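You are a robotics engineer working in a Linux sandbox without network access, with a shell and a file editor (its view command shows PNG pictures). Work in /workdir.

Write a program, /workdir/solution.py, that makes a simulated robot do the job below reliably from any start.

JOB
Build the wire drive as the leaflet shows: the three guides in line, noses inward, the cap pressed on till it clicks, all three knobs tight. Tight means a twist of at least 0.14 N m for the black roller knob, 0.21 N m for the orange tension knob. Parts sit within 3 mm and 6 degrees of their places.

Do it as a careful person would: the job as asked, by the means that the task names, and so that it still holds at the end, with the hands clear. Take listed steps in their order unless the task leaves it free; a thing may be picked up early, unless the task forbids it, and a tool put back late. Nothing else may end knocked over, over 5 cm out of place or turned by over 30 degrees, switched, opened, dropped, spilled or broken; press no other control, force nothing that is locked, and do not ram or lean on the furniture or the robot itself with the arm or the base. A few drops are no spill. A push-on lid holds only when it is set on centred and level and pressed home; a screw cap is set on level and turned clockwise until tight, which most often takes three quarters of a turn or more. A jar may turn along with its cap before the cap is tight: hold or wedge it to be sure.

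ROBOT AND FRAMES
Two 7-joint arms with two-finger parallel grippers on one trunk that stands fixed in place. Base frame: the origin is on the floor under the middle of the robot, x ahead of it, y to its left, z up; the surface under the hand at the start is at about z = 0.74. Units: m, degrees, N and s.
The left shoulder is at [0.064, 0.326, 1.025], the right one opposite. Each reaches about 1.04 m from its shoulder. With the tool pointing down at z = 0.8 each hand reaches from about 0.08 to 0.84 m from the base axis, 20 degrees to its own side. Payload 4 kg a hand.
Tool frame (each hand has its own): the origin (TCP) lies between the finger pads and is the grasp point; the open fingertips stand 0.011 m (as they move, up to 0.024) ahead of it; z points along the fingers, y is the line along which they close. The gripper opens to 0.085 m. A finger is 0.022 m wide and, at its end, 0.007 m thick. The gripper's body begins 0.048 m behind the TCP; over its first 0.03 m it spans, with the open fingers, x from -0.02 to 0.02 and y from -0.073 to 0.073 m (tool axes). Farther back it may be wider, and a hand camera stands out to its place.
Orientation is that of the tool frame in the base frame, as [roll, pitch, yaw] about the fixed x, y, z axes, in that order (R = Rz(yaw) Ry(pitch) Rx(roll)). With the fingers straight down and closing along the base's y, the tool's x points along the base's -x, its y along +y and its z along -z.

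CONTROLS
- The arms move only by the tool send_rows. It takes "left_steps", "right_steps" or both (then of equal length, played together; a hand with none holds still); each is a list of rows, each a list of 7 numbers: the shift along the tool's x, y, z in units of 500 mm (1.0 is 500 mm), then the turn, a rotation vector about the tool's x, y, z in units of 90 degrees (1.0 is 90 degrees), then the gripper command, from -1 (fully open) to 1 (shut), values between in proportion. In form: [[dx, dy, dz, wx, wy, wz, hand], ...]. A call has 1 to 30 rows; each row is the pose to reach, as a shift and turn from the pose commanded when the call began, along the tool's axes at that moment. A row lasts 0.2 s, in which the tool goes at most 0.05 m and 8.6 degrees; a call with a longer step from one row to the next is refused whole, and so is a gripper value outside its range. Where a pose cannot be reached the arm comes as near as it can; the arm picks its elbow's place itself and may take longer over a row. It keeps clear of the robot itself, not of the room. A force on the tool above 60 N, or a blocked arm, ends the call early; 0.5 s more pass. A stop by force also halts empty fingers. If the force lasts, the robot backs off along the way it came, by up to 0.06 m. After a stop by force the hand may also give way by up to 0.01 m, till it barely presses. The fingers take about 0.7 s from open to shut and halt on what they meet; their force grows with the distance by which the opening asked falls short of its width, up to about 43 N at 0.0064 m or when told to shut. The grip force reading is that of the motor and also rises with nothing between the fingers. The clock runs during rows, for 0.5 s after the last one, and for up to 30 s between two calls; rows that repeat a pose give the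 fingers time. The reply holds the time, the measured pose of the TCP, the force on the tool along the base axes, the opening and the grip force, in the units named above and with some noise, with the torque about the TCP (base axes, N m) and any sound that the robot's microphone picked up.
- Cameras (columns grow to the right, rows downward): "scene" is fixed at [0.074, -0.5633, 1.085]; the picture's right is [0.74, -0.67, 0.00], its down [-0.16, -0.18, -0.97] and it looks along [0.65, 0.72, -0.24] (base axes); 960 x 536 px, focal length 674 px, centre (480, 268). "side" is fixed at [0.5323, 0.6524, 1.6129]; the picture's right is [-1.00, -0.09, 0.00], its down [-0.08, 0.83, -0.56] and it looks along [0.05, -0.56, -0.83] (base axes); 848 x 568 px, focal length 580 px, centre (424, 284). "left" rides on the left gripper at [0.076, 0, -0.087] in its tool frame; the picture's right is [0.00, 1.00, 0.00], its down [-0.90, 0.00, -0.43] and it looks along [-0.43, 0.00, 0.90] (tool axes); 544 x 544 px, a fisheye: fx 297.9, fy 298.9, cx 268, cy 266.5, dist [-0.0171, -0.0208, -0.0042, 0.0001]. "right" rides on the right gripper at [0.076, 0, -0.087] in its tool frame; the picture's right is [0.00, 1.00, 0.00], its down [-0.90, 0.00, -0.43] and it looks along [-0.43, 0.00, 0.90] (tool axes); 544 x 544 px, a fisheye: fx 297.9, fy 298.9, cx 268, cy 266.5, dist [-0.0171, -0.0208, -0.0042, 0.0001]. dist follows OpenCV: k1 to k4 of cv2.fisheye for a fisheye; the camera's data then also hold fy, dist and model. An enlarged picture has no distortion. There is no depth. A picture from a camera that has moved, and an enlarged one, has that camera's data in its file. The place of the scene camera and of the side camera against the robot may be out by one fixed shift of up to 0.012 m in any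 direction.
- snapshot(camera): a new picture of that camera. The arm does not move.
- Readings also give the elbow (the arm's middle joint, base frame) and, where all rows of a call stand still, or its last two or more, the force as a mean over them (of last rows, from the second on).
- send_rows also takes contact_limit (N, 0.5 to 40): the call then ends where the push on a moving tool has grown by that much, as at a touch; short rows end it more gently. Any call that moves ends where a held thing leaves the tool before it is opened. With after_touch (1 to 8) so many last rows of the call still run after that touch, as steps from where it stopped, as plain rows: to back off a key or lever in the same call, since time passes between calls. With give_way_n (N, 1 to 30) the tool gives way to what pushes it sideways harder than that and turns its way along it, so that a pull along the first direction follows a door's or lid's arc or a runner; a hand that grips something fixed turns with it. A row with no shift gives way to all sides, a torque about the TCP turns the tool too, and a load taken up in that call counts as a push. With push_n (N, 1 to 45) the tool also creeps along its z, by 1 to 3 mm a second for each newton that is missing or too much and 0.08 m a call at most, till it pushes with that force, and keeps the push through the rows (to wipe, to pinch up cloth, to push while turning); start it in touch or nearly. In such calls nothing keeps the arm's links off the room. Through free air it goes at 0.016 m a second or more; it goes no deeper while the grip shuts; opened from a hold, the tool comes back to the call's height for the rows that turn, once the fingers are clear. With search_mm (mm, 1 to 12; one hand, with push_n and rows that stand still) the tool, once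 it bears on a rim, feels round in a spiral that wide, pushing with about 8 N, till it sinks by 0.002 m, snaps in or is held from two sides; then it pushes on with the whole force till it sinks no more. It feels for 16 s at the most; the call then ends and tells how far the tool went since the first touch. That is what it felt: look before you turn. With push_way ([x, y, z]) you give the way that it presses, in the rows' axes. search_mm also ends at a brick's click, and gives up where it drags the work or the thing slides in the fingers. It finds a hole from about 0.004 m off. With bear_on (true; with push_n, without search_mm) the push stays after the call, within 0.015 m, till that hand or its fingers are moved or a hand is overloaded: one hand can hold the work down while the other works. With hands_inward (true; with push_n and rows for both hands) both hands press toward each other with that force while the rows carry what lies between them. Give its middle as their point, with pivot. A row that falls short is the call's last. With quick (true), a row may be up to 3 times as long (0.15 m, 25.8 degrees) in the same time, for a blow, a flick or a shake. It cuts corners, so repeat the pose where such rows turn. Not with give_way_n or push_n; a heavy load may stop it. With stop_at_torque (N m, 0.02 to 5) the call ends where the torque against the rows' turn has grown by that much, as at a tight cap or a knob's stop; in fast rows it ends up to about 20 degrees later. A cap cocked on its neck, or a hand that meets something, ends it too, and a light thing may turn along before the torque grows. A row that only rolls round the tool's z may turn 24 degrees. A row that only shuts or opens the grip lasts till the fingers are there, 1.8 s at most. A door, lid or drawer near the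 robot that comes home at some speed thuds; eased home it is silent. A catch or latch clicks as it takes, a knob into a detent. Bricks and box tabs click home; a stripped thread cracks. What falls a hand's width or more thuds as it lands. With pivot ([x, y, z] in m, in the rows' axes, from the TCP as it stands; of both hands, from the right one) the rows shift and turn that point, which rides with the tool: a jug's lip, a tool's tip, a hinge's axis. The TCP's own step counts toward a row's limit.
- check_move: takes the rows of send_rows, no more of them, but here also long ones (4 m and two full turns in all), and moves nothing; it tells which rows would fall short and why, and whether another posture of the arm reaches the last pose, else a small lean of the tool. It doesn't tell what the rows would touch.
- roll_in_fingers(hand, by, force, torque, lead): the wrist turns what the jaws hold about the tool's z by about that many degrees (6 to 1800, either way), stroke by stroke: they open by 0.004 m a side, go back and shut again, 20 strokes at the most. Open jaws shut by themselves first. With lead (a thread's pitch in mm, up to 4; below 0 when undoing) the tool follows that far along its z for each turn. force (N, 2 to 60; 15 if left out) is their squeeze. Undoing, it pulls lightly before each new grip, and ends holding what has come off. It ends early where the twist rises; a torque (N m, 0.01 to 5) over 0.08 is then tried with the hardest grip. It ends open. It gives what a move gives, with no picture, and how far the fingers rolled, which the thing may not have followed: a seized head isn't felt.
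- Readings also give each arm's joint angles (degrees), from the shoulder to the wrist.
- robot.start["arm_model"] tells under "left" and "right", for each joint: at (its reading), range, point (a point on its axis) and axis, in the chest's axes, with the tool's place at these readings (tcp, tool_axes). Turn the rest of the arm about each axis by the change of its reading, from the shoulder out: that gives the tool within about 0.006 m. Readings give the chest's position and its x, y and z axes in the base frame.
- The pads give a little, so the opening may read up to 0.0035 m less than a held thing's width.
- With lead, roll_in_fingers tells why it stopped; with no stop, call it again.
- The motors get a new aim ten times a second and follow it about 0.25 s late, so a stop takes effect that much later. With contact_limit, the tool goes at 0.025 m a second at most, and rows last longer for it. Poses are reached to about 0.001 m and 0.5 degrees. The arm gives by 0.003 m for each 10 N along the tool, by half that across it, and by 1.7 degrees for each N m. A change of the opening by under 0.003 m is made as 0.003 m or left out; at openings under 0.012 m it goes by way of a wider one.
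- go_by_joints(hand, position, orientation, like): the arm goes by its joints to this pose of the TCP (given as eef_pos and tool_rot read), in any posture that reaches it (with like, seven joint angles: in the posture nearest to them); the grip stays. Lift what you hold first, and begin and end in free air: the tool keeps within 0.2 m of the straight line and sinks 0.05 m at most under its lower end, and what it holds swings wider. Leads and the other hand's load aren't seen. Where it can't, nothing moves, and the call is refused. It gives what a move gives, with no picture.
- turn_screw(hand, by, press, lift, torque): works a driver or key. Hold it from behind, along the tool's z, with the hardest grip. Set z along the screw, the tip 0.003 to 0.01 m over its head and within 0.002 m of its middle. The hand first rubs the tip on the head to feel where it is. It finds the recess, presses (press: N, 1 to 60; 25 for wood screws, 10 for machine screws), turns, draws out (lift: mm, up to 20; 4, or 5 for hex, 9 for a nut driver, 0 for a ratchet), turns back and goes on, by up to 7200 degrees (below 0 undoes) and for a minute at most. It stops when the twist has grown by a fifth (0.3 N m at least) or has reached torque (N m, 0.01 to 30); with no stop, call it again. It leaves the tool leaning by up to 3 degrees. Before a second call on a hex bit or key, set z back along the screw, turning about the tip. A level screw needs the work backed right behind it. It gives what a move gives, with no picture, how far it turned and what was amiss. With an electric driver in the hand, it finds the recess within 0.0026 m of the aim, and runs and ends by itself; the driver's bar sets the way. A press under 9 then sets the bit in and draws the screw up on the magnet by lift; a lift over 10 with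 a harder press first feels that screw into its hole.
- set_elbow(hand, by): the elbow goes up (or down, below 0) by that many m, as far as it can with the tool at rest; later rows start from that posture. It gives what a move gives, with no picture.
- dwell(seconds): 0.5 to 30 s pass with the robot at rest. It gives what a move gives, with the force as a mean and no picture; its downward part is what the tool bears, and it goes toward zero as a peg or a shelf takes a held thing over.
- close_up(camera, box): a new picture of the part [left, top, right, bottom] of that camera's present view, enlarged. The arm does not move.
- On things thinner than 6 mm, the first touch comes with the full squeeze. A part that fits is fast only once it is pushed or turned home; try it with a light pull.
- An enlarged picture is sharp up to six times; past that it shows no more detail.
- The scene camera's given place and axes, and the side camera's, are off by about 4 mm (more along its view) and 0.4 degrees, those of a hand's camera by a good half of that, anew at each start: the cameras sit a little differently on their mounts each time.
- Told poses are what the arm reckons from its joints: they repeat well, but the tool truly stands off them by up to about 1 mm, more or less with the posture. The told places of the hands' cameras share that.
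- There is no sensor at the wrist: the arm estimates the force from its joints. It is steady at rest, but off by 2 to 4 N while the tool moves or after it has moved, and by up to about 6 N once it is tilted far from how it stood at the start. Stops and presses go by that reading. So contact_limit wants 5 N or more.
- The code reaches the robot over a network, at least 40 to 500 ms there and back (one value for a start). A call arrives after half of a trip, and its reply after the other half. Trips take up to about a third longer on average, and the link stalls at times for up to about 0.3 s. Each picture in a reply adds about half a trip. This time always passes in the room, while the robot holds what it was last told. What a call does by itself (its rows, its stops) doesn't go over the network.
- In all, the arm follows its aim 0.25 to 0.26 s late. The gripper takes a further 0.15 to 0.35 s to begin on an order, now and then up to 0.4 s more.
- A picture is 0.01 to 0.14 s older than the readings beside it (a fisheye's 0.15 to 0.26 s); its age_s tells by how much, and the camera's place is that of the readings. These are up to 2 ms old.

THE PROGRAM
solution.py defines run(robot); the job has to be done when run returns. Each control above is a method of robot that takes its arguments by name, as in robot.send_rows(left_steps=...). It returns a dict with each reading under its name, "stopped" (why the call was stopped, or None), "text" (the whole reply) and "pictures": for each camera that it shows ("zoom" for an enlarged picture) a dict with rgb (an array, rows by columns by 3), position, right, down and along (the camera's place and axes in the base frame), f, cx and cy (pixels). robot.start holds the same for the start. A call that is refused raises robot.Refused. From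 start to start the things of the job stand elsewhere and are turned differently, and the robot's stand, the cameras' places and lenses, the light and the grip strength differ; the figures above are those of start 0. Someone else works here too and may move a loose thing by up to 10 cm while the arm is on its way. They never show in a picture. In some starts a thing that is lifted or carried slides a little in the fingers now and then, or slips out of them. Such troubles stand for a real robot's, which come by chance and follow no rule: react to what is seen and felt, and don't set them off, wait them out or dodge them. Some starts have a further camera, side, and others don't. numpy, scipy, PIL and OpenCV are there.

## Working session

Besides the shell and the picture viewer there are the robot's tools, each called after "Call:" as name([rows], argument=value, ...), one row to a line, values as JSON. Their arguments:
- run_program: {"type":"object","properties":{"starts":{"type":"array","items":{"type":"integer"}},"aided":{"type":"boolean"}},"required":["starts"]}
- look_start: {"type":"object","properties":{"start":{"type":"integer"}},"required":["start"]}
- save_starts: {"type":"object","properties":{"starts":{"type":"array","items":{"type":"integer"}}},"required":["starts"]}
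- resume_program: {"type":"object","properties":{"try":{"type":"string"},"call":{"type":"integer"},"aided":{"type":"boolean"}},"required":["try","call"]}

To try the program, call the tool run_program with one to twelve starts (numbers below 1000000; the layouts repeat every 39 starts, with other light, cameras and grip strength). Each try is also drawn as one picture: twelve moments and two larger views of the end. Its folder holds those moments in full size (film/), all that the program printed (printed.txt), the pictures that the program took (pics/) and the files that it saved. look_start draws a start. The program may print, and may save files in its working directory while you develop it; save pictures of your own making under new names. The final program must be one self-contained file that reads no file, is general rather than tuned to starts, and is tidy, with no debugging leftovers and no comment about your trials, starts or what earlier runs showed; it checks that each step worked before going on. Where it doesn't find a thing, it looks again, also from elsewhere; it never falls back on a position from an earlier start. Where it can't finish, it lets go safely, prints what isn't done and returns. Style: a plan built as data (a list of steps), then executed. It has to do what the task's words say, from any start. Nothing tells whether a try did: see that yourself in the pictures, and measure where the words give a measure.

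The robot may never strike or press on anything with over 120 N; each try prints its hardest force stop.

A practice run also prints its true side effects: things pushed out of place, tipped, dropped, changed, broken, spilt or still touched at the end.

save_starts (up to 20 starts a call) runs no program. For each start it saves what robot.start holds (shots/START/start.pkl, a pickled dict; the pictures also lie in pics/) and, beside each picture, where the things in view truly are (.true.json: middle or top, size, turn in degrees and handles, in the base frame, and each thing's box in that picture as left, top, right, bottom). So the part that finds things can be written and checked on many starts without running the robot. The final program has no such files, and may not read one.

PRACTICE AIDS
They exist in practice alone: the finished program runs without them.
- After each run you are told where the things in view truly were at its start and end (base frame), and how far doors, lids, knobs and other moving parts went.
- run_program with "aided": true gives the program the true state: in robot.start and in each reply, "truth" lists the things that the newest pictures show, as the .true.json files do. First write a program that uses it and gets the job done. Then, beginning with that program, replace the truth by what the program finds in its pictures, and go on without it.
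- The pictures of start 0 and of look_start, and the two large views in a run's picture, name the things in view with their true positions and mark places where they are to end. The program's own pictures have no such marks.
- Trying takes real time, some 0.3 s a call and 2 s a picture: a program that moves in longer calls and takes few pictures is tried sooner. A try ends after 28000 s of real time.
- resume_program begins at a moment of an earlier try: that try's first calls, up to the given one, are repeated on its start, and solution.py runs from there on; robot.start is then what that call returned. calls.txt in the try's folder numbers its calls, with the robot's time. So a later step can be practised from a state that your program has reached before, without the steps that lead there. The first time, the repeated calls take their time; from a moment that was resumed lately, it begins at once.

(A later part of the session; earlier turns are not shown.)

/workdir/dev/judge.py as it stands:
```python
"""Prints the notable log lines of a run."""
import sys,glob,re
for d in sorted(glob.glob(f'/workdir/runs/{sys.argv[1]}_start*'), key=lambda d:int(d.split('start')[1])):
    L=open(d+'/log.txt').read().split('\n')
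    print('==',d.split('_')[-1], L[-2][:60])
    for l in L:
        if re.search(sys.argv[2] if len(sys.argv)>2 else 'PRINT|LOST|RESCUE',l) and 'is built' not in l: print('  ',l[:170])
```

```bash
cd /workdir; python3 dev/judge.py 022 'PRINT|LOST|RESCUE|INJECT|HUNTED' | cut -c1-200
```

```text
== start117 [926 2186s] PRINT The wire drive is built.
   [155 281s] PRINT seat the yellow shaft cap: the fingers did not close on it as they should
   [173 318s] HUNTED yellow shaft cap 0.0 [706.45 391.03 748.  ] TRUE [(173, [707, 391, 748], 0)]
   [248 439s] INJECT black drive gear 0.0 [792.6 183.9 915.7] base [663.95 -13.57]
   [250 442s] PRINT seat the black drive gear: injected drop
   [270 478s] HUNTED black drive gear 0.0 [777.03 142.41 751.  ] TRUE [(270, [777, 142, 751], 0)]
   [358 647s] INJECT grooved feed roller 0.22 [524.  -10.5 902.6] base [663.87 -13.42]
   [360 650s] PRINT seat the grooved feed roller: injected drop
   [383 692s] HUNTED grooved feed roller 0.0 [564.12 -23.4  746.  ] TRUE [(383, [564, -23, 746], 0)]
   [582 1353s] INJECT geared pressure roller 0.0 [491.    0.3 913.7] base [664.22 -14.04]
   [584 1357s] PRINT seat the geared pressure roller: injected drop
   [602 1399s] HUNTED geared pressure roller 0.0 [512.16  -4.22 751.  ] TRUE [(602, [512, -4, 751], 0)]
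   [667 1522s] INJECT brass outlet guide 0.0 [460.7 135.4 917.2] base [664.15 -13.9 ]
   [669 1526s] PRINT seat the brass outlet guide: injected drop
   [690 1566s] HUNTED brass outlet guide 0.0 [484.31 107.46 756.  ] TRUE [(690, [478, 111, 756], 0)]
   [706 1617s] LOST brass outlet guide [486.1 107.1 916.2] 12 base [664.15 -13.9 ]
   [706 1617s] PRINT seat the brass outlet guide: the right hand was stopped in row 4 (right hand): the held thing left the tool; the commanded pose is now the measured one
   [728 1660s] HUNTED brass outlet guide 0.0 [495.15  96.77 756.  ] TRUE [(728, [489, 100, 756], 0)]
== start118 [1018 2074s] PRINT The wire drive is built.
   [115 204s] INJECT brass pinion 0.19 [462.7  -2.2 903.4] base [590.07  65.23]
   [117 208s] PRINT seat the brass pinion: injected drop
   [136 239s] HUNTED brass pinion 0.0 [491.85 -39.1  745.  ] TRUE [(136, [491, -39, 745], 0)]
   [328 486s] INJECT grooved feed roller 0.0 [482.7 408.  903.2] base [589.93  65.29]
   [330 490s] PRINT seat the grooved feed roller: injected drop
   [349 523s] HUNTED grooved feed roller 0.0 [501.32 359.25 746.  ] TRUE [(349, [501, 359, 746], 0)]
   [386 571s] INJECT black roller knob 0.14 [600.2 227.6 914.3] base [590.06  65.59]
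   [388 574s] PRINT seat the black roller knob: injected drop
   [525 835s] HUNTED black roller knob 176.02 [764.6  236.14 752.3 ] TRUE [(525, [763, 236, 751], 180)]
   [525 835s] RESCUE black roller knob 8 23.69 right Grip(heading=0, width=27, low=0, high=11, x=0.0, y=0.0, axial=False) -135 slants 46.4 45.0 [28.27 82.01  0.   26.04 45.4
   [564 930s] HUNTED black roller knob 91.88 [ 440.49 -189.71  753.18] TRUE [(564, [440, -189, 753], 91)]
   [564 930s] RESCUE black roller knob 8 14.68 right Grip(heading=0, width=26.5, low=8, high=18, x=0.0, y=0.0, axial=False) 60 slants 32.29 60.0 [ 45.75  43.94   0.   116.13
   [604 1018s] HUNTED black roller knob 0.0 [ 441.19 -211.17  751.5 ] TRUE [(604, [440, -210, 751], 0)]
   [726 1512s] INJECT geared pressure roller 0.5 [597.6  14.5 913.1] base [590.32  65.59]
   [728 1514s] PRINT seat the geared pressure roller: injected drop
   [777 1545s] HUNTED geared pressure roller 1.44 [586.04  44.37 874.8 ] TRUE [(777, [585, 44, 875], 0)]
   [777 1545s] RESCUE geared pressure roller 8 0.14 left Grip(heading=0, width=38, low=12.5, high=21, x=0.0, y=0.0, axial=False) 0 slants 1.44 0.0 [-29.21  45.75   0.    65.
   [812 1638s] HUNTED geared pressure roller 0.0 [ 440.05 -190.43  751.  ] TRUE [(812, [439, -190, 751], 0)]
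== start119 [1143 2289s] PRINT Not done: seat the geared pressure roller
   [234 344s] INJECT black drive gear 0.0 [417.7 492.7 914.8] base [595.61  90.75]
   [236 347s] PRINT seat the black drive gear: injected drop
   [258 394s] HUNTED black drive gear 0.0 [431.05 470.22 751.  ] TRUE [(258, [431, 470, 751], 0)]
   [300 458s] INJECT grooved feed roller 0.0 [748.  180.8 901.7] base [595.81  90.83]
   [302 461s] PRINT seat the grooved feed roller: injected drop
   [318 489s] HUNTED grooved feed roller 0.0 [727.8  142.28 746.  ] TRUE [(318, [729, 142, 746], 0)]
   [382 574s] PRINT seat the black roller knob: the fingers did not close on it as they should
   [403 615s] HUNTED black roller knob 0.0 [458.69 518.03 751.5 ] TRUE [(403, [459, 518, 751], 0)]
   [466 877s] INJECT black roller knob 0.0 [459.5 518.9 914.4] base [596.09  90.84]
   [468 880s] PRINT seat the black roller knob: injected drop
   [492 922s] HUNTED black roller knob 0.0 [481.  477.8 751.5] TRUE [(492, [481, 478, 751], 0)]
   [560 1190s] INJECT geared pressure roller 0.0 [606.5 -74.6 913.6] base [596.1  90.8]
   [562 1194s] PRINT seat the geared pressure roller: injected drop
   [674 1371s] HUNTED geared pressure roller 90.68 [827.1  -93.66 759.93] TRUE [(674, [1046, -457, 759], 92)]
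   [674 1371s] RESCUE geared pressure roller 8 4.71 right Grip(heading=0, width=38, low=12.5, high=21, x=0.0, y=0.0, axial=False) -45 slants 46.51 45.0 [  0.24  80.59   0.  
   [683 1399s] PRINT seat the geared pressure roller: the fingers did not close on it as they should
   [735 1490s] HUNTED geared pressure roller 93.71 [856.5  -86.91 781.76] TRUE [(735, [1046, -457, 759], 92)]
   [735 1490s] RESCUE geared pressure roller 8 8.26 right Grip(heading=0, width=38, low=12.5, high=21, x=0.0, y=0.0, axial=False) 60 slants 39.42 60.0 [  4.56  74.7    0.   
   [743 1512s] PRINT seat the geared pressure roller: the fingers did not close on it as they should
   [1139 2277s] PRINT Stopped: the geared pressure roller is not to be seen.
   [1143 2289s] PRINT Not done: seat the geared pressure roller, seat the geared pressure roller, seat the blue inlet guide, seat the brass outlet guide, seat the red pressu
== start120 [773 1841s] PRINT Not done: seat the white centre guide, sea
   [127 224s] INJECT white centre guide 0.03 [702.2 304.6 914.9] base [524.67  77.67]
   [129 228s] PRINT seat the white centre guide: injected drop
   [150 264s] HUNTED white centre guide 90.75 [637.49 252.45 747.17] TRUE [(150, [637, 252, 747], 90)]
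   [150 264s] RESCUE white centre guide 8 21.84 left Grip(heading=150, width=14, low=20.5, high=29, x=0.0, y=0.0, axial=False) 90 slants 4.3 0.0 [-4.72 54.56  0.   73.08 -5.
   [161 311s] LOST white centre guide [651.4 261.5 906.1] 23 base [524.67  77.67]
   [161 311s] PRINT seat the white centre guide: the left hand was stopped in row 5 (left hand): the held thing left the tool; the commanded pose is now the measured one
   [183 347s] HUNTED white centre guide 89.03 [761.41 243.67 747.24] TRUE [(183, [762, 244, 747], 90)]
   [183 347s] RESCUE white centre guide 8 28.42 left Grip(heading=0, width=29.5, low=-6, high=6, x=0.0, y=0.0, axial=True) 15 slants 21.77 15.0 [  2.49  71.46   0.    37.59 
   [187 372s] PRINT seat the white centre guide: the hand met something on its way down
   [213 433s] HUNTED white centre guide 90.43 [761.39 243.78 747.1 ] TRUE [(213, [762, 244, 747], 90)]
   [213 433s] RESCUE white centre guide 8 28.39 left Grip(heading=0, width=29.5, low=-6, high=6, x=0.0, y=0.0, axial=True) -165 slants 21.71 15.0 [  2.44  69.95   0.    41.1
   [216 448s] PRINT seat the white centre guide: the hand met something on its way down
   [251 521s] HUNTED white centre guide 91.14 [761.61 243.76 747.27] TRUE [(251, [762, 244, 747], 90)]
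   [251 521s] RESCUE white centre guide 8 28.31 left Grip(heading=0, width=14, low=20.5, high=29, x=0.0, y=0.0, axial=False) -90 slants 6.31 0.0 [-4.39 67.68  0.   42.57 -6.
   [259 543s] PRINT seat the white centre guide: the fingers did not close on it as they should
   [303 646s] HUNTED white centre guide 91.2 [760.57 243.89 747.29] TRUE [(303, [761, 244, 747], 90)]
   [303 646s] RESCUE white centre guide 8 27.83 left Grip(heading=0, width=29.5, low=-6, high=6, x=0.0, y=0.0, axial=True) -180 slants 7.33 0.0 [ -3.78  69.13   0.    39.43 
   [340 745s] HUNTED white centre guide 88.71 [ 448.62 -210.04  747.33] TRUE [(340, [449, -209, 747], 90)]
   [340 745s] RESCUE white centre guide 8 22.19 left Grip(heading=165, width=14, low=20.5, high=29, x=0.0, y=0.0, axial=False) -90 slants 6.61 0.0 [-55.24  71.33   0.    34.
   [390 886s] HUNTED white centre guide 90.67 [ 438.73 -201.04  747.15] TRUE [(390, [439, -201, 747], 90)]
   [390 886s] RESCUE white centre guide 8 22.16 left Grip(heading=0, width=14, low=0, high=12, x=0.0, y=0.0, axial=False) -90 slants 6.7 0.0 [-54.92  69.22   0.    39.01  -1
   [432 991s] HUNTED white centre guide 88.51 [ 449.44 -209.07  747.38] TRUE [(432, [450, -209, 747], 90)]
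   [432 991s] RESCUE white centre guide 8 22.54 left Grip(heading=0, width=14, low=20.5, high=29, x=0.0, y=0.0, axial=False) 90 slants 7.43 0.0 [-54.74  58.48   0.    64.07 
   [476 1107s] HUNTED white centre guide 92.96 [ 439.8  -201.88  747.71] TRUE [(476, [440, -201, 747], 90)]
   [476 1107s] RESCUE white centre guide 8 21.64 right Grip(heading=30, width=14, low=0, high=12, x=0.0, y=0.0, axial=False) -105 slants 12.59 15.0 [ 24.9   42.71   0.   103
   [507 1175s] HUNTED white centre guide 87.78 [ 447.94 -212.87  747.56] TRUE [(507, [448, -212, 747], 90)]
   [507 1175s] RESCUE white centre guide 8 21.86 left Grip(heading=30, width=14, low=0, high=12, x=0.0, y=0.0, axial=False) 75 slants 13.4 15.0 [-58.95  71.27   0.    35.31 
   [550 1279s] HUNTED white centre guide 90.11 [ 440.68 -201.18  747.01] TRUE [(550, [441, -200, 747], 90)]
   [550 1279s] RESCUE white centre guide 8 22.14 left Grip(heading=30, width=14, low=20.5, high=29, x=0.0, y=0.0, axial=False) 90 slants 4.25 0.0 [-56.21  59.55   0.    61.3
   [591 1386s] HUNTED white centre guide 87.83 [ 450.51 -209.96  747.54] TRUE [(591, [451, -209, 747], 90)]
   [591 1386s] RESCUE white centre guide 8 22.03 left Grip(heading=30, width=14, low=20.5, high=29, x=0.0, y=0.0, axial=False) 75 slants 13.46 15.0 [-61.06  64.29   0.    51
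   [634 1490s] HUNTED white centre guide 89.8 [ 440.82 -201.07  747.03] TRUE [(634, [441, -200, 747], 90)]
   [634 1490s] RESCUE white centre guide 8 22.17 left Grip(heading=30, width=14, low=20.5, high=29, x=0.0, y=0.0, axial=False) 90 slants 4.13 0.0 [-55.9   59.43   0.    61.5
   [676 1591s] HUNTED white centre guide 92.56 [ 449.87 -210.23  747.61] TRUE [(676, [450, -210, 747], 90)]
   [676 1591s] RESCUE white centre guide 8 21.66 right Grip(heading=30, width=14, low=0, high=12, x=0.0, y=0.0, axial=False) -105 slants 13.1 15.0 [ 24.09  43.21   0.   102.
   [714 1683s] HUNTED white centre guide 91.69 [ 438.68 -201.74  747.4 ] TRUE [(714, [439, -202, 747], 90)]
   [714 1683s] RESCUE white centre guide 8 21.8 left Grip(heading=30, width=14, low=0, high=12, x=0.0, y=0.0, axial=False) -90 slants 4.89 0.0 [-52.28  63.48   0.    52.02  
   [750 1775s] HUNTED white centre guide 90.79 [ 450.13 -219.35  747.17] TRUE [(750, [450, -219, 747], 90)]
   [750 1775s] RESCUE white centre guide 8 22.15 left Grip(heading=30, width=14, low=0, high=12, x=0.0, y=0.0, axial=False) -90 slants 4.71 0.0 [-55.07  71.34   0.    33.85 
   [766 1825s] PRINT Stopped: the white centre guide cannot be made to stand.
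   [773 1841s] PRINT Not done: seat the white centre guide, seat the yellow shaft cap, press the yellow shaft cap, seat the black drive gear, seat the black drive gear, seat
== start121 [1149 2358s] PRINT The wire drive is built.
   [168 257s] INJECT yellow shaft cap 0.0 [385.3 367.3 907.2] base [647.99 -63.42]
   [170 260s] PRINT seat the yellow shaft cap: injected drop
   [186 285s] HUNTED yellow shaft cap 0.0 [410.53 326.35 748.  ] TRUE [(186, [410, 326, 748], 0)]
   [245 373s] INJECT black drive gear 0.37 [596.9 221.4 914.4] base [646.63 -63.2 ]
   [247 376s] PRINT seat the black drive gear: injected drop
   [267 408s] HUNTED black drive gear 0.0 [605.84 183.04 751.  ] TRUE [(267, [607, 180, 763], 0)]
   [298 466s] PRINT seat the black drive gear: the hand met something on its way down
   [315 495s] HUNTED black drive gear 0.0 [609.91 180.66 751.  ] TRUE [(315, [610, 180, 763], 0)]
   [320 517s] PRINT seat the black drive gear: the hand met something on its way down
   [420 727s] HUNTED black drive gear 94.71 [863.78 172.19 776.4 ] TRUE [(420, [615, 194, 759], 28)]
   [420 727s] RESCUE black drive gear 8 19.54 left Grip(heading=0, width=40, low=0, high=10, x=0.0, y=0.0, axial=False) 60 slants 55.44 60.0 [-29.63  82.76   0.    29.08  60
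   [433 761s] PRINT seat the black drive gear: the fingers did not close on it as they should
   [540 989s] HUNTED black drive gear 28.74 [614.95 193.63 759.17] TRUE [(540, [615, 194, 759], 28)]
   [540 989s] RESCUE black drive gear 8 3.36 left Grip(heading=0, width=40, low=0, high=10, x=0.0, y=0.0, axial=False) 0 slants 28.74 0.0 [  1.66  56.58   0.    76.41 -33.73
   [573 1058s] HUNTED black drive gear 0.0 [421.3   -1.64 751.  ] TRUE [(573, [421, -1, 751], 0)]
   [616 1120s] INJECT grooved feed roller 0.72 [656.8  15.4 901.9] base [647.41 -63.15]
   [618 1123s] PRINT seat the grooved feed roller: injected drop
   [694 1199s] HUNTED grooved feed roller 1.43 [663.99  -0.51 824.52] TRUE [(694, [664, 0, 824], 0)]
   [694 1199s] RESCUE grooved feed roller 8 2.18 left Grip(heading=0, width=38, low=2.5, high=11, x=0.0, y=0.0, axial=False) 0 slants 1.43 0.0 [-28.12  63.2    0.    38.26  
   [728 1287s] HUNTED grooved feed roller 0.0 [419.71  -0.73 746.  ] TRUE [(728, [419, -1, 746], 0)]
   [826 1439s] INJECT black roller knob 0.0 [391.5   0.1 913.6] base [647.67 -63.02]
   [828 1442s] PRINT seat the black roller knob: injected drop
   [847 1471s] HUNTED black roller knob 0.0 [431.62  -7.63 751.5 ] TRUE [(847, [432, -7, 751], 0)]
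== start122 [953 2012s] PRINT Not done: seat the blue inlet guide, seat 
   [224 392s] INJECT black drive gear 0.17 [523.6 325.  915.3] base [601.   135.69]
   [226 396s] PRINT seat the black drive gear: injected drop
   [245 432s] HUNTED black drive gear 0.0 [538.42 289.47 751.  ] TRUE [(245, [538, 289, 751], 0)]
   [316 553s] INJECT grooved feed roller 0.4 [613.  247.8 903.1] base [600.54 136.02]
   [318 557s] PRINT seat the grooved feed roller: injected drop
   [367 599s] HUNTED grooved feed roller 17.95 [616.48 221.93 828.54] TRUE [(367, [616, 222, 829], 18)]
   [367 599s] RESCUE grooved feed roller 8 1.41 left Grip(heading=0, width=38, low=2.5, high=11, x=0.0, y=0.0, axial=False) 0 slants 17.95 0.0 [ -5.19  57.17   0.    53.86 -
   [407 723s] HUNTED grooved feed roller 0.0 [ 449.61 -250.07  746.  ] TRUE [(407, [450, -250, 746], 0)]
   [649 1482s] INJECT blue inlet guide 0.33 [489.6  52.  915.4] base [600.56 136.18]
   [651 1486s] PRINT seat the blue inlet guide: injected drop
   [948 2004s] PRINT Stopped: the blue inlet guide is not to be seen.
   [953 2012s] PRINT Not done: seat the blue inlet guide, seat the brass outlet guide, seat the red pressure bridge, seat the orange tension knob, screw the orange tension k
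== start123 [752 1732s] PRINT The wire drive is built.
   [209 358s] INJECT black drive gear 0.0 [677. 429. 915.] base [645.9  132.07]
   [211 361s] PRINT seat the black drive gear: injected drop
   [235 403s] HUNTED black drive gear 0.0 [669.06 382.5  751.  ] TRUE [(235, [670, 383, 751], 0)]
   [272 469s] INJECT black drive gear 0.0 [454.9 275.6 915.4] base [646.13 131.84]
   [274 473s] PRINT seat the black drive gear: injected drop
   [292 507s] HUNTED black drive gear 0.0 [492.83 245.   751.  ] TRUE [(292, [493, 245, 751], 0)]
   [570 1239s] INJECT brass outlet guide 0.0 [ 530.6 -242.7  918. ] base [646.24 131.81]
   [572 1243s] PRINT seat the brass outlet guide: injected drop
   [593 1281s] HUNTED brass outlet guide 0.0 [ 552.89 -208.88  756.  ] TRUE [(593, [550, -201, 756], 0)]
   [639 1373s] INJECT red pressure bridge 0.0 [386.8 158.8 913.3] base [646.08 132.05]
   [641 1376s] PRINT seat the red pressure bridge: injected drop
   [659 1407s] HUNTED red pressure bridge 0.0 [421.56 177.47 750.  ] TRUE [(659, [421, 187, 750], 0)]
== start124 [751 1567s] PRINT The wire drive is built.
   [141 223s] INJECT white centre guide 0.38 [402.8 137.3 915.1] base [450.69 -24.29]
   [143 226s] PRINT seat the white centre guide: injected drop
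   [167 268s] HUNTED white centre guide 0.0 [415.72  88.47 755.  ] TRUE [(167, [415, 89, 755], 0)]
   [361 520s] INJECT black roller knob 0.0 [602.4 329.1 914. ] base [450.61 -24.36]
   [363 523s] PRINT seat the black roller knob: injected drop
   [379 549s] HUNTED black roller knob 0.0 [588.91 303.19 751.5 ] TRUE [(379, [588, 304, 751], 0)]
   [520 1079s] INJECT geared pressure roller 0.03 [ 396.4 -393.1  912.3] base [451.49 -23.63]
   [522 1082s] PRINT seat the geared pressure roller: injected drop
   [539 1114s] HUNTED geared pressure roller 0.0 [ 400.52 -360.13  751.  ] TRUE [(539, [401, -359, 751], 0)]
   [672 1292s] INJECT orange tension knob 0.09 [ 626.1 -227.6  919.3] base [451.   -24.16]
   [674 1295s] PRINT seat the orange tension knob: injected drop
   [692 1322s] HUNTED orange tension knob 0.0 [ 599.34 -191.3   757.  ] TRUE [(692, [600, -190, 757], 0)]
== start125 [852 1887s] PRINT The wire drive is built.
   [239 352s] INJECT black drive gear 0.51 [637.7 109.8 914.6] base [566.86  42.9 ]
   [241 356s] PRINT seat the black drive gear: injected drop
   [257 382s] HUNTED black drive gear 0.0 [547.38 233.61 751.  ] TRUE [(257, [547, 234, 751], 0)]
   [294 443s] INJECT grooved feed roller 0.0 [649.2 218.2 903.6] base [567.07  42.73]
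   [296 446s] PRINT seat the grooved feed roller: injected drop
   [316 476s] HUNTED grooved feed roller 0.0 [643.16 187.89 746.  ] TRUE [(316, [643, 188, 746], 0)]
   [379 565s] INJECT black roller knob 0.0 [490.9 439.6 913.8] base [566.69  42.66]
   [381 569s] PRINT seat the black roller knob: injected drop
   [400 606s] HUNTED black roller knob 0.0 [498.11 414.21 751.5 ] TRUE [(400, [498, 414, 751], 0)]
   [489 915s] INJECT black roller knob 0.0 [ 439.8 -149.4  913.6] base [567.42  42.79]
   [491 918s] PRINT seat the black roller knob: injected drop
   [512 958s] HUNTED black roller knob 174.93 [ 435.13 -191.33  752.51] TRUE [(512, [435, -192, 751], 180)]
   [512 958s] RESCUE black roller knob 8 23.02 left Grip(heading=0, width=27, low=0, high=11, x=0.0, y=0.0, axial=False) -135 slants 41.57 45.0 [ -35.09   70.02    0.     51
   [555 1071s] HUNTED black roller knob 91.2 [ 457.25 -198.21  753.29] TRUE [(555, [457, -198, 753], 91)]
   [555 1071s] RESCUE black roller knob 8 16.52 left Grip(heading=0, width=26.5, low=8, high=18, x=0.0, y=0.0, axial=False) -30 slants 61.98 30.0 [-77.31  86.98   0.    28.1
   [591 1161s] HUNTED black roller knob 0.0 [ 471.22 -199.4   751.5 ] TRUE [(591, [471, -199, 751], 0)]
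== start126 [1011 2235s] PRINT The wire drive is built.
   [111 181s] INJECT brass pinion 0.0 [626.7 249.  904.4] base [ 625.53 -112.05]
   [113 184s] PRINT seat the brass pinion: injected drop
   [132 220s] HUNTED brass pinion 0.0 [621.95 209.87 745.  ] TRUE [(132, [622, 210, 745], 0)]
   [187 300s] PRINT seat the white centre guide: it is not in line
   [269 405s] INJECT black drive gear 0.04 [635.7  68.6 914.7] base [ 626.18 -111.15]
   [271 408s] PRINT seat the black drive gear: injected drop
   [291 440s] HUNTED black drive gear 0.0 [629.85  33.42 751.  ] TRUE [(291, [630, 34, 751], 0)]
   [533 1118s] INJECT geared pressure roller 0.26 [562.1   9.1 913. ] base [ 625.95 -111.7 ]
   [535 1121s] PRINT seat the geared pressure roller: injected drop
   [554 1152s] HUNTED geared pressure roller 93.55 [577.6   76.35 759.85] TRUE [(554, [578, 77, 760], 94)]
   [554 1152s] RESCUE geared pressure roller 8 20.16 left Grip(heading=0, width=22, low=8, high=19, x=0.0, y=0.0, axial=True) -15 slants 14.93 15.0 [-24.11  62.28   0.    52
   [588 1237s] HUNTED geared pressure roller 92.28 [567.49  94.2  759.89] TRUE [(588, [568, 95, 759], 92)]
   [588 1237s] RESCUE geared pressure roller 8 4.31 left Grip(heading=0, width=38, low=12.5, high=21, x=0.0, y=0.0, axial=False) 45 slants 47.79 45.0 [-50.41  60.75   0.    
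   [624 1329s] HUNTED geared pressure roller 0.0 [470.13  60.07 751.  ] TRUE [(624, [470, 60, 751], 0)]
   [631 1352s] PRINT seat the geared pressure roller: it is not where it was
   [653 1398s] HUNTED geared pressure roller 0.0 [449.68 -32.23 751.  ] TRUE [(653, [450, -32, 751], 0)]
   [722 1504s] LOST blue inlet guide [ 779.1 -205.3  779.5] 6 base [ 625.81 -111.22]
   [722 1504s] PRINT seat the blue inlet guide: the right hand was stopped in row 6 (right hand): the held thing left the tool; the commanded pose is now the measured one
   [740 1535s] HUNTED blue inlet guide 90.71 [ 758.21 -261.44  748.85] TRUE [(740, [758, -262, 756], 90)]
   [740 1535s] RESCUE blue inlet guide 8 11.25 right Grip(heading=90, width=18, low=0, high=18, x=0.0, y=0.0, axial=False) -135 slants 45.71 45.0 [-13.48  83.24   0.    23.6
   [741 1565s] PRINT seat the blue inlet guide: send_rows was refused: row 6 steps farther than a row can; nothing moved
   [759 1594s] HUNTED blue inlet guide 90.07 [ 758.21 -261.53  748.67] TRUE [(759, [758, -262, 756], 90)]
   [759 1594s] RESCUE blue inlet guide 8 11.06 right Grip(heading=90, width=18, low=14, high=32, x=0.0, y=0.0, axial=False) 45 slants 44.93 45.0 [-13.24  82.74   0.    24.3 
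   [760 1619s] PRINT seat the blue inlet guide: send_rows was refused: row 6 steps farther than a row can; nothing moved
   [779 1648s] HUNTED blue inlet guide 90.59 [ 758.17 -261.72  748.84] TRUE [(779, [758, -262, 756], 90)]
   [779 1648s] RESCUE blue inlet guide 8 11.17 right Grip(heading=90, width=18, low=14, high=32, x=0.0, y=0.0, axial=False) 45 slants 44.41 45.0 [-13.04  83.18   0.    22.83
   [819 1747s] HUNTED blue inlet guide 0.0 [559.95  99.91 756.  ] TRUE [(819, [555, 105, 756], 0)]
   [891 1872s] INJECT red pressure bridge 0.0 [448.3 190.5 913.5] base [ 626.05 -112.06]
   [893 1875s] PRINT seat the red pressure bridge: injected drop
   [912 1912s] HUNTED red pressure bridge 0.0 [481.18 169.17 750.  ] TRUE [(912, [485, 178, 750], 0)]
== start127 [684 1503s] PRINT Not done: seat the white centre guide, sea
   [139 230s] INJECT white centre guide 0.04 [613.4 458.4 916.1] base [550.65  91.08]
   [141 233s] PRINT seat the white centre guide: injected drop
   [215 410s] HUNTED white centre guide 89.87 [542.43 305.68 747.02] TRUE [(215, [542, 305, 747], 90)]
   [215 410s] RESCUE white centre guide 8 22.11 left Grip(heading=30, width=14, low=0, high=12, x=0.0, y=0.0, axial=False) 90 slants 3.71 0.0 [-5.69 45.04  0.   96.23  2.66 
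   [255 505s] HUNTED white centre guide 91.11 [ 458.87 -190.39  747.26] TRUE [(255, [459, -190, 747], 90)]
   [255 505s] RESCUE white centre guide 8 21.69 right Grip(heading=30, width=14, low=0, high=12, x=0.0, y=0.0, axial=False) 75 slants 16.46 15.0 [18.87 46.8   0.   94.84  0.
   [285 584s] HUNTED white centre guide 87.93 [ 460.28 -171.05  747.52] TRUE [(285, [460, -171, 747], 90)]
   [285 584s] RESCUE white centre guide 8 21.69 left Grip(heading=0, width=29.5, low=-6, high=6, x=0.0, y=0.0, axial=True) -180 slants 25.91 0.0 [-39.3   66.18   0.    51.88
   [330 699s] HUNTED white centre guide 89.76 [ 460.58 -192.53  747.05] TRUE [(330, [461, -192, 747], 90)]
   [330 699s] RESCUE white centre guide 8 20.69 left Grip(heading=0, width=29.5, low=-6, high=6, x=0.0, y=0.0, axial=True) -180 slants 6.36 0.0 [-51.98  69.75   0.    37.95 
   [379 801s] HUNTED white centre guide 91.75 [ 460.92 -181.67  747.41] TRUE [(379, [461, -181, 747], 90)]
   [379 801s] RESCUE white centre guide 8 20.7 left Grip(heading=0, width=29.5, low=-6, high=6, x=0.0, y=0.0, axial=True) -180 slants 5.81 0.0 [-52.39  67.43   0.    43.19  
   [422 896s] HUNTED white centre guide 92.22 [ 449.65 -150.58  747.54] TRUE [(422, [450, -150, 747], 90)]
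   [422 896s] RESCUE white centre guide 8 10.34 left Grip(heading=0, width=14, low=20.5, high=29, x=0.0, y=0.0, axial=False) -45 slants 47.29 45.0 [ -27.96   68.44    0.    
   [460 978s] HUNTED white centre guide 179.39 [ 457.94 -190.86  754.37] TRUE [(460, [458, -190, 755], 180)]
   [460 978s] RESCUE white centre guide 8 25.1 right Grip(heading=120, width=14, low=0, high=12, x=0.0, y=0.0, axial=False) 135 slants 45.57 45.0 [ -8.48  56.07   0.    93.2
   [495 1080s] HUNTED white centre guide 90.86 [ 456.51 -183.55  747.2 ] TRUE [(495, [458, -183, 747], 90)]
   [495 1080s] RESCUE white centre guide 8 21.76 left Grip(heading=150, width=14, low=0, high=12, x=0.0, y=0.0, axial=False) -90 slants 3.55 0.0 [-54.13  63.03   0.    53.05
   [542 1179s] HUNTED white centre guide 89.73 [ 450.   -149.88  747.05] TRUE [(542, [451, -149, 747], 90)]
   [542 1179s] RESCUE white centre guide 8 22.17 left Grip(heading=150, width=14, low=0, high=12, x=0.0, y=0.0, axial=False) -90 slants 3.95 0.0 [-49.75  61.02   0.    57.86
   [580 1260s] HUNTED white centre guide 88.52 [ 459.9  -189.88  747.37] TRUE [(580, [461, -189, 747], 90)]
   [580 1260s] RESCUE white centre guide 8 22.16 left Grip(heading=150, width=14, low=0, high=12, x=0.0, y=0.0, axial=False) -90 slants 4.09 0.0 [-50.7   66.99   0.    44.  
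   [621 1365s] HUNTED white centre guide 92.12 [ 461.04 -170.72  747.52] TRUE [(621, [462, -170, 747], 90)]
   [621 1365s] RESCUE white centre guide 8 20.69 left Grip(heading=0, width=29.5, low=-6, high=6, x=0.0, y=0.0, axial=True) -180 slants 10.58 0.0 [-51.77  53.82   0.    76. 
   [658 1438s] HUNTED white centre guide 85.05 [ 461.11 -191.18  748.26] TRUE [(658, [462, -190, 747], 90)]
   [658 1438s] RESCUE white centre guide 8 20.68 left Grip(heading=0, width=29.5, low=-6, high=6, x=0.0, y=0.0, axial=True) -180 slants 5.72 0.0 [-49.78  65.15   0.    48.31
   [678 1490s] PRINT Stopped: the white centre guide cannot be made to stand.
   [684 1503s] PRINT Not done: seat the white centre guide, seat the yellow shaft cap, press the yellow shaft cap, seat the black drive gear, seat the black drive gear, seat
== start128 [1031 1943s] PRINT The wire drive is built.
   [116 180s] INJECT brass pinion 0.58 [508.7  35.  903.9] base [590.39  46.82]
   [118 184s] PRINT seat the brass pinion: injected drop
   [175 239s] HUNTED brass pinion 0.3 [534.37  38.15 823.68] TRUE [(175, [534, 38, 823], 0)]
   [175 239s] RESCUE brass pinion 8 3.65 right Grip(heading=0, width=27, low=2.5, high=10, x=0.0, y=0.0, axial=False) 0 slants 0.3 0.0 [37.97 49.71  0.   67.18 -0.29 63.27  
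   [211 329s] HUNTED brass pinion 0.0 [409.71  60.48 745.  ] TRUE [(211, [410, 59, 745], 0)]
   [221 345s] PRINT seat the brass pinion: the fingers did not close on it as they should
   [242 380s] HUNTED brass pinion 0.0 [372.34 101.12 745.  ] TRUE [(242, [372, 100, 745], 0)]
   [302 459s] PRINT seat the white centre guide: it is not in line
   [426 608s] LOST grooved feed roller [525.9 338.8 765.3] 14 base [590.47  47.26]
   [426 608s] PRINT seat the grooved feed roller: the left hand was stopped in row 9 (left hand): the held thing left the tool; the commanded pose is now the measured one
   [444 638s] HUNTED grooved feed roller 0.0 [521.95 335.75 746.  ] TRUE [(444, [522, 335, 746], 0)]
   [485 691s] LOST grooved feed roller [464.  279.2 766.3] 14 base [590.61  47.15]
   [485 691s] PRINT seat the grooved feed roller: the left hand was stopped in row 4 (left hand): the held thing left the tool; the commanded pose is now the measured one
   [505 728s] HUNTED grooved feed roller 0.0 [463.04 280.13 746.  ] TRUE [(505, [464, 279, 746], 0)]
   [517 745s] LOST grooved feed roller [463.  279.4 765.1] 6 base [590.61  47.15]
   [517 745s] PRINT seat the grooved feed roller: the left hand was stopped in row 6 (left hand): the held thing left the tool; the commanded pose is now the measured one
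   [535 779s] HUNTED grooved feed roller 0.0 [464.75 276.47 746.  ] TRUE [(535, [465, 275, 746], 0)]
   [682 1290s] INJECT geared pressure roller 0.43 [509.9 -37.4 912.8] base [590.02  47.06]
   [684 1293s] PRINT seat the geared pressure roller: injected drop
   [756 1392s] HUNTED geared pressure roller 1.37 [534.03  -7.32 828.4 ] TRUE [(756, [534, -7, 829], 0)]
   [756 1392s] RESCUE geared pressure roller 8 0.03 right Grip(heading=0, width=38, low=12.5, high=21, x=0.0, y=0.0, axial=False) -15 slants 16.26 15.0 [34.03 59.77  0.   47
   [767 1413s] LOST geared pressure roller [537.8  -5.3 908.7] 5 base [590.02  47.06]
   [767 1413s] PRINT seat the geared pressure roller: the right hand was stopped in row 5 (right hand): the held thing left the tool; the commanded pose is now the measured 
   [786 1442s] HUNTED geared pressure roller 0.0 [414.43 -73.76 751.  ] TRUE [(786, [414, -74, 751], 0)]
   [837 1517s] PRINT seat the geared pressure roller: it has slid in the fingers
   [861 1562s] HUNTED geared pressure roller 0.0 [ 419.38 -100.    751.  ] TRUE [(861, [419, -100, 751], 0)]
```

```bash
cd /workdir; grep -nE "^\[(18[3-9]|21[3-6]|25[1-9]) " runs/022_start120/log.txt | cut -c1-260; echo; grep -E "^\[(74[01]|759|760) " runs/022_start126/log.txt | cut -c1-330; echo; grep -E "^\[(2[6-9][0-9]|3[0-2][0-9]) " runs/022_start121/log.txt | cut -c1-220 | head -60
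```

```text
83:[183 347s]   fallen? white centre guide [753.87 244.43 750.  ] 0.59 lean 89.03 [761.41 243.67 747.24] f0183_753_244 14 s
84:[183 347s] EXAMINED white centre guide 1 0.59 lean 89.03 [761.41 243.67 747.24] TRUE [(183, [762, 244, 747], 90)]
85:[183 347s] HUNTED white centre guide 89.03 [761.41 243.67 747.24] TRUE [(183, [762, 244, 747], 90)]
86:[183 347s] RESCUE white centre guide 8 28.42 left Grip(heading=0, width=29.5, low=-6, high=6, x=0.0, y=0.0, axial=True) 15 slants 21.77 15.0 [  2.49  71.46   0.    37.59 -22.94  72.1  -94.05] [-59.82  60.95   0.    60.01  -0.07  44.04  -0.22] to lean 90.0
87:[187 372s]   move {'contact_limit': 8} [-0.4   6.09 16.49  0.04  0.06 -0.31] [ 0.4  2.5 -0.3] stopped in row 8 (left hand): the force on the tool changed 
88:[187 372s] PRINT seat the white centre guide: the hand met something on its way down
89:[187 372s] FREE HAND [761.4 252.2 785.9] 37.1 None
90:[189 378s] HUNT white centre guide [array([776.34, 245.14, 746.99])]
96:[213 433s]   identify [763.28 244.77] 532.0 [ 0.1  -0.22] none [('ow shaft cap', 0.44, 117), ('centre guide', 0.0, 0)] v0213_id
97:[213 433s] SCAN ((800, 200), 0) 13 False
98:[213 433s] HUNTED white centre guide 90.43 [761.39 243.78 747.1 ] TRUE [(213, [762, 244, 747], 90)]
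99:[213 433s] RESCUE white centre guide 8 28.39 left Grip(heading=0, width=29.5, low=-6, high=6, x=0.0, y=0.0, axial=True) -165 slants 21.71 15.0 [  2.44  69.95   0.    41.15 -23.29  68.9  -95.41] [-59.82  60.95   0.    60.01  -0.07  44.04  -0.22] to lean 90.0
100:[216 448s]   move {'contact_limit': 8} [ 0.16  4.55 10.62  0.21 -0.01 -0.22] [ 0.8  2.3 -2.6] stopped in row 9 (left hand): the force on the tool changed 
101:[216 448s] PRINT seat the white centre guide: the hand met something on its way down
102:[216 448s] FREE HAND [761.4 250.7 779.9] 37.1 None
112:[251 521s]   identify [781.51 433.51] 280.0 [ 0.05 -0.51] none [('centre guide', 0.0, 0), ('ow shaft cap', 0.26, 117)] v0251_id
113:[251 521s] SCAN ((800, 470), 0) 13 False
114:[251 521s] HUNTED white centre guide 91.14 [761.61 243.76 747.27] TRUE [(251, [762, 244, 747], 90)]
115:[251 521s] RESCUE white centre guide 8 28.31 left Grip(heading=0, width=14, low=20.5, high=29, x=0.0, y=0.0, axial=False) -90 slants 6.31 0.0 [-4.39 67.68  0.   42.57 -6.39 67.68  7.59] [-60.6   74.63   0.    26.12   0.    79.25  75.6 ] to lean 90.0
116:[254 537s]   move {'contact_limit': 8} [ 0.01 -0.28 -0.73  0.04 -0.36 -0.08] [ 0.1  1.9 -0.3] 
117:[259 543s] PRINT seat the white centre guide: the fingers did not close on it as they should
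118:[259 543s] FREE HAND [752.3 244.4 768.7] 20.6 None

[740 1535s]   fallen? blue inlet guide [ 757.84 -261.11  750.  ] 0.71 lean 90.71 [ 758.21 -261.44  748.85] f0740_757_-261 22 s
[740 1535s] EXAMINED blue inlet guide 1 0.71 lean 90.71 [ 758.21 -261.44  748.85] TRUE [(740, [758, -262, 756], 90)]
[740 1535s] HUNTED blue inlet guide 90.71 [ 758.21 -261.44  748.85] TRUE [(740, [758, -262, 756], 90)]
[740 1535s] RESCUE blue inlet guide 8 11.25 right Grip(heading=90, width=18, low=0, high=18, x=0.0, y=0.0, axial=False) -135 slants 45.71 45.0 [-13.48  83.24   0.    23.68  44.12  87.62 -68.69] [  60.89   74.64    0.     43.29  -43.55   80.78 -120.59] to lean 180.0
[741 1565s] PRINT seat the blue inlet guide: send_rows was refused: row 6 steps farther than a row can; nothing moved
[741 1565s] FREE HAND [ 648.2 -298.9  927.4] 26.4 None
[759 1594s]   fallen? blue inlet guide [ 758. -261.  750.] 0.71 lean 90.07 [ 758.21 -261.53  748.67] f0759_758_-261 19 s
[759 1594s] EXAMINED blue inlet guide 1 0.71 lean 90.07 [ 758.21 -261.53  748.67] TRUE [(759, [758, -262, 756], 90)]
[759 1594s] HUNTED blue inlet guide 90.07 [ 758.21 -261.53  748.67] TRUE [(759, [758, -262, 756], 90)]
[759 1594s] RESCUE blue inlet guide 8 11.06 right Grip(heading=90, width=18, low=14, high=32, x=0.0, y=0.0, axial=False) 45 slants 44.93 45.0 [-13.24  82.74   0.    24.3   43.46  87.1  -68.69] [  60.89   74.66    0.     43.29  -43.55   80.77 -120.6 ] to lean 0.0
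[760 1619s] PRINT seat the blue inlet guide: send_rows was refused: row 6 steps farther than a row can; nothing moved
[760 1619s] FREE HAND [ 650.  -298.8  927.7] 26.0 None

[267 408s]   <genexpr> grooved feed roller 0.45 316 [-1.43 -0.44 -0.    0.   -0.    0.  ] depth 0.3 v0267_<genexpr>
[267 408s]   <genexpr> grooved feed roller 0.49 317 [-0.44  0.74 -0.   -0.    0.    0.  ] depth 2.19 v0267_<genexpr>
[267 408s]   <genexpr> grooved feed roller 0.5 321 [-1.82  0.75  0.    0.    0.   -0.  ] depth -0.5 v0267_<genexpr>
[267 408s]   fallen? black drive gear [605.84 183.04 751.  ] 0.53 lean 0.94 [606.15 180.3  761.3 ] f0267_605_183 9 s
[267 408s] EXAMINED black drive gear 1 0.53 lean 0.94 [606.15 180.3  761.3 ] TRUE [(267, [607, 180, 763], 0)]
[267 408s] HUNTED black drive gear 0.0 [605.84 183.04 751.  ] TRUE [(267, [607, 180, 763], 0)]
[267 408s] TAKE black drive gear [696.8  218.35] 2.72 left 5 Grip(heading=0, width=22, low=12.5, high=21, x=0.0, y=0.0, axial=False) rolls 113.74 16.91
[270 422s]   take black drive gear 0.78 342 [ 0.4  -1.14 -0.   -0.    0.   -0.21] depth 0.18 v0270_take
[272 426s]   move {'contact_limit': 8} [-0.59  0.01 -0.33 -0.21  0.07  0.23] [1.1 1.3 0.4] 
[277 431s]   grasped 22.0 22
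[278 431s]   take black drive gear 0.72 268 [ 0.23  0.79 -0.    0.    0.   -0.09] depth 0.73 v0278_take
[278 431s]   gripped 22.0 24.5 [ 0.23  0.69  0.66  0.07 -0.17  0.09] ('true', array([-0.81, -0.11, 26.93]), 0)
[282 438s]   base sight_base 0.78 [ 1.22 -0.18  0.   -0.   -0.    0.12] v0282_base
[283 438s]   hold-fit [-0.02 -0.01  0.39  0.1   0.71  0.36] depth -0.51 0.61 22.0 v0283_hold ('true', array([-0.06, -0.15, 26.59]), 0)
[283 438s]   hold-fit [-0.02 -0.01  0.39  0.1   0.71  0.36] depth -0.51 0.61 22.0 v0283_hold ('true', array([-0.06, -0.15, 26.59]), 0)
[289 447s]   move {'contact_limit': 10} [ 0.36  0.14  1.95 -0.15  0.06 -0.01] [0.2 0.4 2.4] 
[290 447s]   hold-fit [-0.01 -0.04  0.31  0.19  0.63  0.26] depth -0.39 0.59 22.0 v0290_hold ('true', array([-0.58,  0.58, 26.95]), 0)
[290 447s]   hold-fit [-0.01 -0.04  0.31  0.19  0.63  0.26] depth -0.39 0.59 22.0 v0290_hold ('true', array([-0.58,  0.58, 26.95]), 0)
[293 450s]   check_seat black drive gear 0.68 338 [ 0.49 -0.05 -0.    0.   -0.   -0.19] depth 2.22 v0293_check_seat
[293 450s] TAKE black drive gear [605.84 183.04] 5.85 left 5 Grip(heading=0, width=22, low=12.5, high=21, x=0.0, y=0.0, axial=False) rolls -54.71 -82.94
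[296 462s]   take black drive gear 0.68 277 [-2.56  2.19  0.   -0.   -0.   -0.43] depth -10.35 v0296_take
[298 466s]   move {'contact_limit': 8} [ 1.02  0.05  5.07 -0.05 -0.36  0.28] [1.1 1.4 3.5] stopped in row 9 (left hand): the force on the tool changed 
[298 466s] PRINT seat the black drive gear: the hand met something on its way down
[298 466s] FREE HAND [603.8 186.3 783.3] 36.9 None
[300 470s] HUNT black drive gear [array([605.84, 183.04, 740.  ])]
[304 476s] FELL [('black drive gear', array([677., -42., 829.]), 0), ('black drive gear', array([610., 180., 763.]), 0)]
[305 476s]   identify [609.21 192.02] 396.0 [ 0.08 -0.03] NEW black drive gear [('k drive gear', 0.69, 251), (' roller knob', 0.31, 159)] 
[305 476s] SCAN (array([605.84, 183.04]), 0) 11 True
[315 495s]   <genexpr> grooved feed roller 0.47 320 [-1.11  0.76  0.    0.    0.   -0.  ] depth -0.75 v0315_<genexpr>
[315 495s]   <genexpr> grooved feed roller 0.48 318 [-0.59  0.42 -0.    0.    0.    0.  ] depth 2.64 v0315_<genexpr>
[315 495s]   <genexpr> grooved feed roller 0.47 316 [-1.13 -0.47  0.    0.   -0.   -0.  ] depth -1.28 v0315_<genexpr>
[315 495s]   fallen? black drive gear [609.91 180.66 751.  ] 0.59 lean 0.37 [609.3  180.49 762.1 ] f0315_609_180 9 s
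[315 495s] EXAMINED black drive gear 1 0.51 lean 0.37 [609.3  180.49 762.1 ] TRUE [(315, [610, 180, 763], 0)]
[315 495s] HUNTED black drive gear 0.0 [609.91 180.66 751.  ] TRUE [(315, [610, 180, 763], 0)]
[315 495s] TAKE black drive gear [609.91 180.66] 7.15 left 0 Grip(heading=0, width=22, low=12.5, high=21, x=0.0, y=0.0, axial=False) rolls -111.9 -87.82
[318 514s]   take black drive gear 0.58 273 [ 3.39  5.75  0.   -0.   -0.    0.23] depth -10.53 v0318_take
[320 517s]   move {'contact_limit': 8} [ 0.8  -0.01  6.74 -0.1  -0.3  -0.04] [0.9 0.3 0.5] stopped in row 9 (left hand): the force on the tool changed 
[320 517s] PRINT seat the black drive gear: the hand met something on its way down
[320 517s] FREE HAND [614.1 186.4 784.2] 36.5 None
[322 522s] HUNT black drive gear [array([609.91, 180.66, 740.  ])]
[327 529s]   identify [605.33  32.  ] 156.0 [-0.08 -0.46] none [('centre guide', 0.0, 0), ('ow shaft cap', 0.16, 118)] v0327_id
[328 529s]   identify [616.19 197.71] 776.0 [ 0.1  -0.11] none [(' inlet guide', 0.42, 168), ('outlet guide', 0.42, 168)] v0328_id
[328 529s] SCAN (array([609.91, 180.66]), 0) 10 False
```

```bash
cd /workdir; grep -E "^\[(17[0-9]|18[0-9]|19[0-9]|20[0-9]) " runs/022_start126/log.txt | cut -c1-220; echo;  grep -E "^\[(29[0-9]|30[0-9]|31[0-9]|32[0-9]) " runs/022_start128/log.txt | cut -c1-220; grep -E "^\[(62[0-9]|63[0-1]) " runs/022_start126/log.txt | cut -c1-220;
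```

```text
[171 281s]   grasped 14.1 14
[172 281s]   take white centre guide 0.7 108 [-0.41 -0.47 -0.    0.   -0.    0.41] depth 0.39 v0172_take
[172 281s]   gripped 14.1 43.6 [ 0.45  0.34  0.15 -0.21 -0.2  -0.41] ('true', array([ 2.83,  0.09, 23.57]), 0)
[176 288s]   base sight_base 0.77 [-0.58 -0.24 -0.    0.    0.    0.  ] v0176_base
[177 288s]   hold-fit [-0.01 -0.13  0.05 -0.03  0.78  0.43] depth 1.29 0.46 14.1 v0177_hold ('true', array([ 2.1 ,  0.59, 23.3 ]), 1)
[177 288s]   hold-fit [-0.   -0.13  0.13 -0.78  0.88 -0.93] depth 1.71 0.53 14.1 v0177_hold ('true', array([ 2.1 ,  0.59, 23.3 ]), 1)
[183 296s]   move {'contact_limit': 10} [ 0.07 -0.08  1.71 -0.07 -0.2   0.3 ] [-0.6  0.2  1.7] 
[184 296s]   hold-fit [-0.02 -0.04  0.02 -0.46  0.45  0.21] depth 1.68 0.53 14.1 v0184_hold ('true', array([ 1.65,  0.56, 23.37]), 1)
[184 296s]   hold-fit [-1.28 -0.23 -7.07 -0.36  0.33 -0.59] depth 3.41 0.43 14.1 v0184_hold ('true', array([ 1.65,  0.56, 23.37]), 1)
[187 300s]   check_seat white centre guide 0.87 124 [ -0.32   0.25  -0.    -0.    -0.   -14.13] depth 1.15 v0187_check_seat
[187 300s] PRINT seat the white centre guide: it is not in line
[187 300s] FREE HAND [ 624.5 -109.5  914.4] 19.6 None
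[188 302s] TAKE white centre guide [ 625.18 -111.94] 4.08 right 0 Grip(heading=90, width=14, low=23.5, high=29, x=0.0, y=0.0, axial=False) rolls -119.94 -105.78
[197 318s]   take white centre guide 0.84 123 [ 1.26  0.99 -0.    0.    0.   -0.46] depth 1.15 v0197_take
[199 322s]   move {'contact_limit': 8} [-0.04  0.34 -0.27 -0.3  -0.06 -0.18] [0.7 0.2 0.2] 
[204 327s]   grasped 14.1 14
[205 327s]   take white centre guide 0.75 123 [ 0.08 -0.49 -0.    0.   -0.    0.19] depth 0.44 v0205_take
[205 327s]   gripped 14.1 43.9 [-0.41 -0.04  0.03 -0.14  0.08 -0.19] ('true', array([ 1.26,  0.17, 32.6 ]), 0)
[209 331s]   base sight_base 0.75 [ 0.65  1.29  0.    0.    0.   -0.44] v0209_base

[291 449s]   base sight_base 0.7 [-0.05  0.51  0.   -0.   -0.    0.4 ] v0291_base
[292 449s]   hold-fit [-0.02 -0.21  0.26  0.69  0.05  3.93] depth 1.74 0.67 13.9 v0292_hold ('true', array([-0.14,  0.19, 23.4 ]), 0)
[292 449s]   hold-fit [-0.03 -0.22  0.26  0.71  0.03  3.92] depth 1.72 0.67 13.9 v0292_hold ('true', array([-0.14,  0.19, 23.4 ]), 0)
[298 456s]   move {'contact_limit': 10} [-0.1  -0.14  2.28  0.21  0.02 -0.19] [-3.1 -1.2  3.1] 
[299 456s]   hold-fit [-0.03 -0.14  0.38  0.52  0.02  3.79] depth 2.32 0.6 13.9 v0299_hold ('true', array([-0.11, -0.16, 23.  ]), 1)
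[299 456s]   hold-fit [-0.03  0.1   0.35  0.01 -0.07  3.29] depth 2.0 0.56 13.9 v0299_hold ('true', array([-0.11, -0.16, 23.  ]), 1)
[302 459s]   check_seat white centre guide 0.83 123 [ 0.22  0.35 -0.    0.   -0.   -6.02] depth 1.55 v0302_check_seat
[302 459s] PRINT seat the white centre guide: it is not in line
[302 459s] FREE HAND [590.6  47.2 914.1] 18.7 None
[303 461s] TAKE white centre guide [590.7   47.39] 3.23 left 0 Grip(heading=90, width=14, low=23.5, high=29, x=0.0, y=0.0, axial=False) rolls -59.14 -53.08
[306 464s]   take white centre guide 0.83 123 [ 0.34 -0.25 -0.    0.   -0.    0.08] depth 1.32 v0306_take
[308 467s]   move {'contact_limit': 8} [-0.44  0.55  0.1  -0.01  0.3  -0.21] [-2.   0.3  0.4] 
[313 472s]   grasped 13.9 14
[314 472s]   take white centre guide 0.65 105 [-0.39  0.59 -0.    0.    0.   -0.51] depth 2.26 v0314_take
[314 472s]   gripped 13.9 37.0 [ 0.63  0.61  0.5  -0.3   0.02  0.51] ('true', array([-0.51, -0.06, 33.  ]), 1)
[318 475s]   base sight_base 0.68 [ 0.15  0.    0.   -0.   -0.   -0.06] v0318_base
[319 475s]   hold-fit [-0.02  0.08  0.2  -0.37  0.38 -0.2 ] depth 0.82 0.69 13.9 v0319_hold ('true', array([-0.32, -0.26, 33.  ]), 1)
[319 475s]   hold-fit [-0.02  0.04  0.24 -0.23  0.42 -0.19] depth 0.98 0.69 13.9 v0319_hold ('true', array([-0.32, -0.26, 33.  ]), 1)
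[325 483s]   move {'contact_limit': 10} [-0.53  0.47  2.   -0.05 -0.41  0.29] [-2.3 -0.1  1.9] 
[326 483s]   hold-fit [-0.02  0.06  0.15 -0.29  0.19 -0.21] depth 1.22 0.64 13.9 v0326_hold ('true', array([-0.02, -0.09, 33.  ]), 1)
[326 483s]   hold-fit [-0.03 -0.    0.14 -0.13  0.14 -0.12] depth 1.57 0.65 13.9 v0326_hold ('true', array([-0.02, -0.09, 33.  ]), 1)
[329 486s]   check_seat white centre guide 0.83 123 [-0.22  0.37 -0.    0.   -0.   -0.35] depth 1.06 v0329_check_seat
[329 486s] TAKE yellow shaft cap [577.33 380.64] 0.04 left 0 Grip(heading=0, width=18, low=4, high=14, x=0.0, y=0.0, axial=False) rolls -55.6 -50.98
[624 1329s]   fallen? geared pressure roller [470.13  60.07 751.  ] 0.57 lean 1.61 [469.39  59.65 751.56] f0624_470_60 10 s
[624 1329s] EXAMINED geared pressure roller 1 0.57 lean 1.61 [469.39  59.65 751.56] TRUE [(624, [470, 60, 751], 0)]
[624 1329s] HUNTED geared pressure roller 0.0 [470.13  60.07 751.  ] TRUE [(624, [470, 60, 751], 0)]
[624 1329s] TAKE geared pressure roller [470.13  60.07] 0.51 right 0 Grip(heading=0, width=38, low=12.5, high=21, x=0.0, y=0.0, axial=False) rolls 1.14 -0.43
[631 1352s]   take geared pressure roller 0.05 370 [-4.72 -2.3   0.    0.    0.   -1.71] depth -0.09 v0631_take
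[631 1352s] PRINT seat the geared pressure roller: it is not where it was
[631 1352s] FREE HAND [470.7  59.8 816.8] 51.9 None
```

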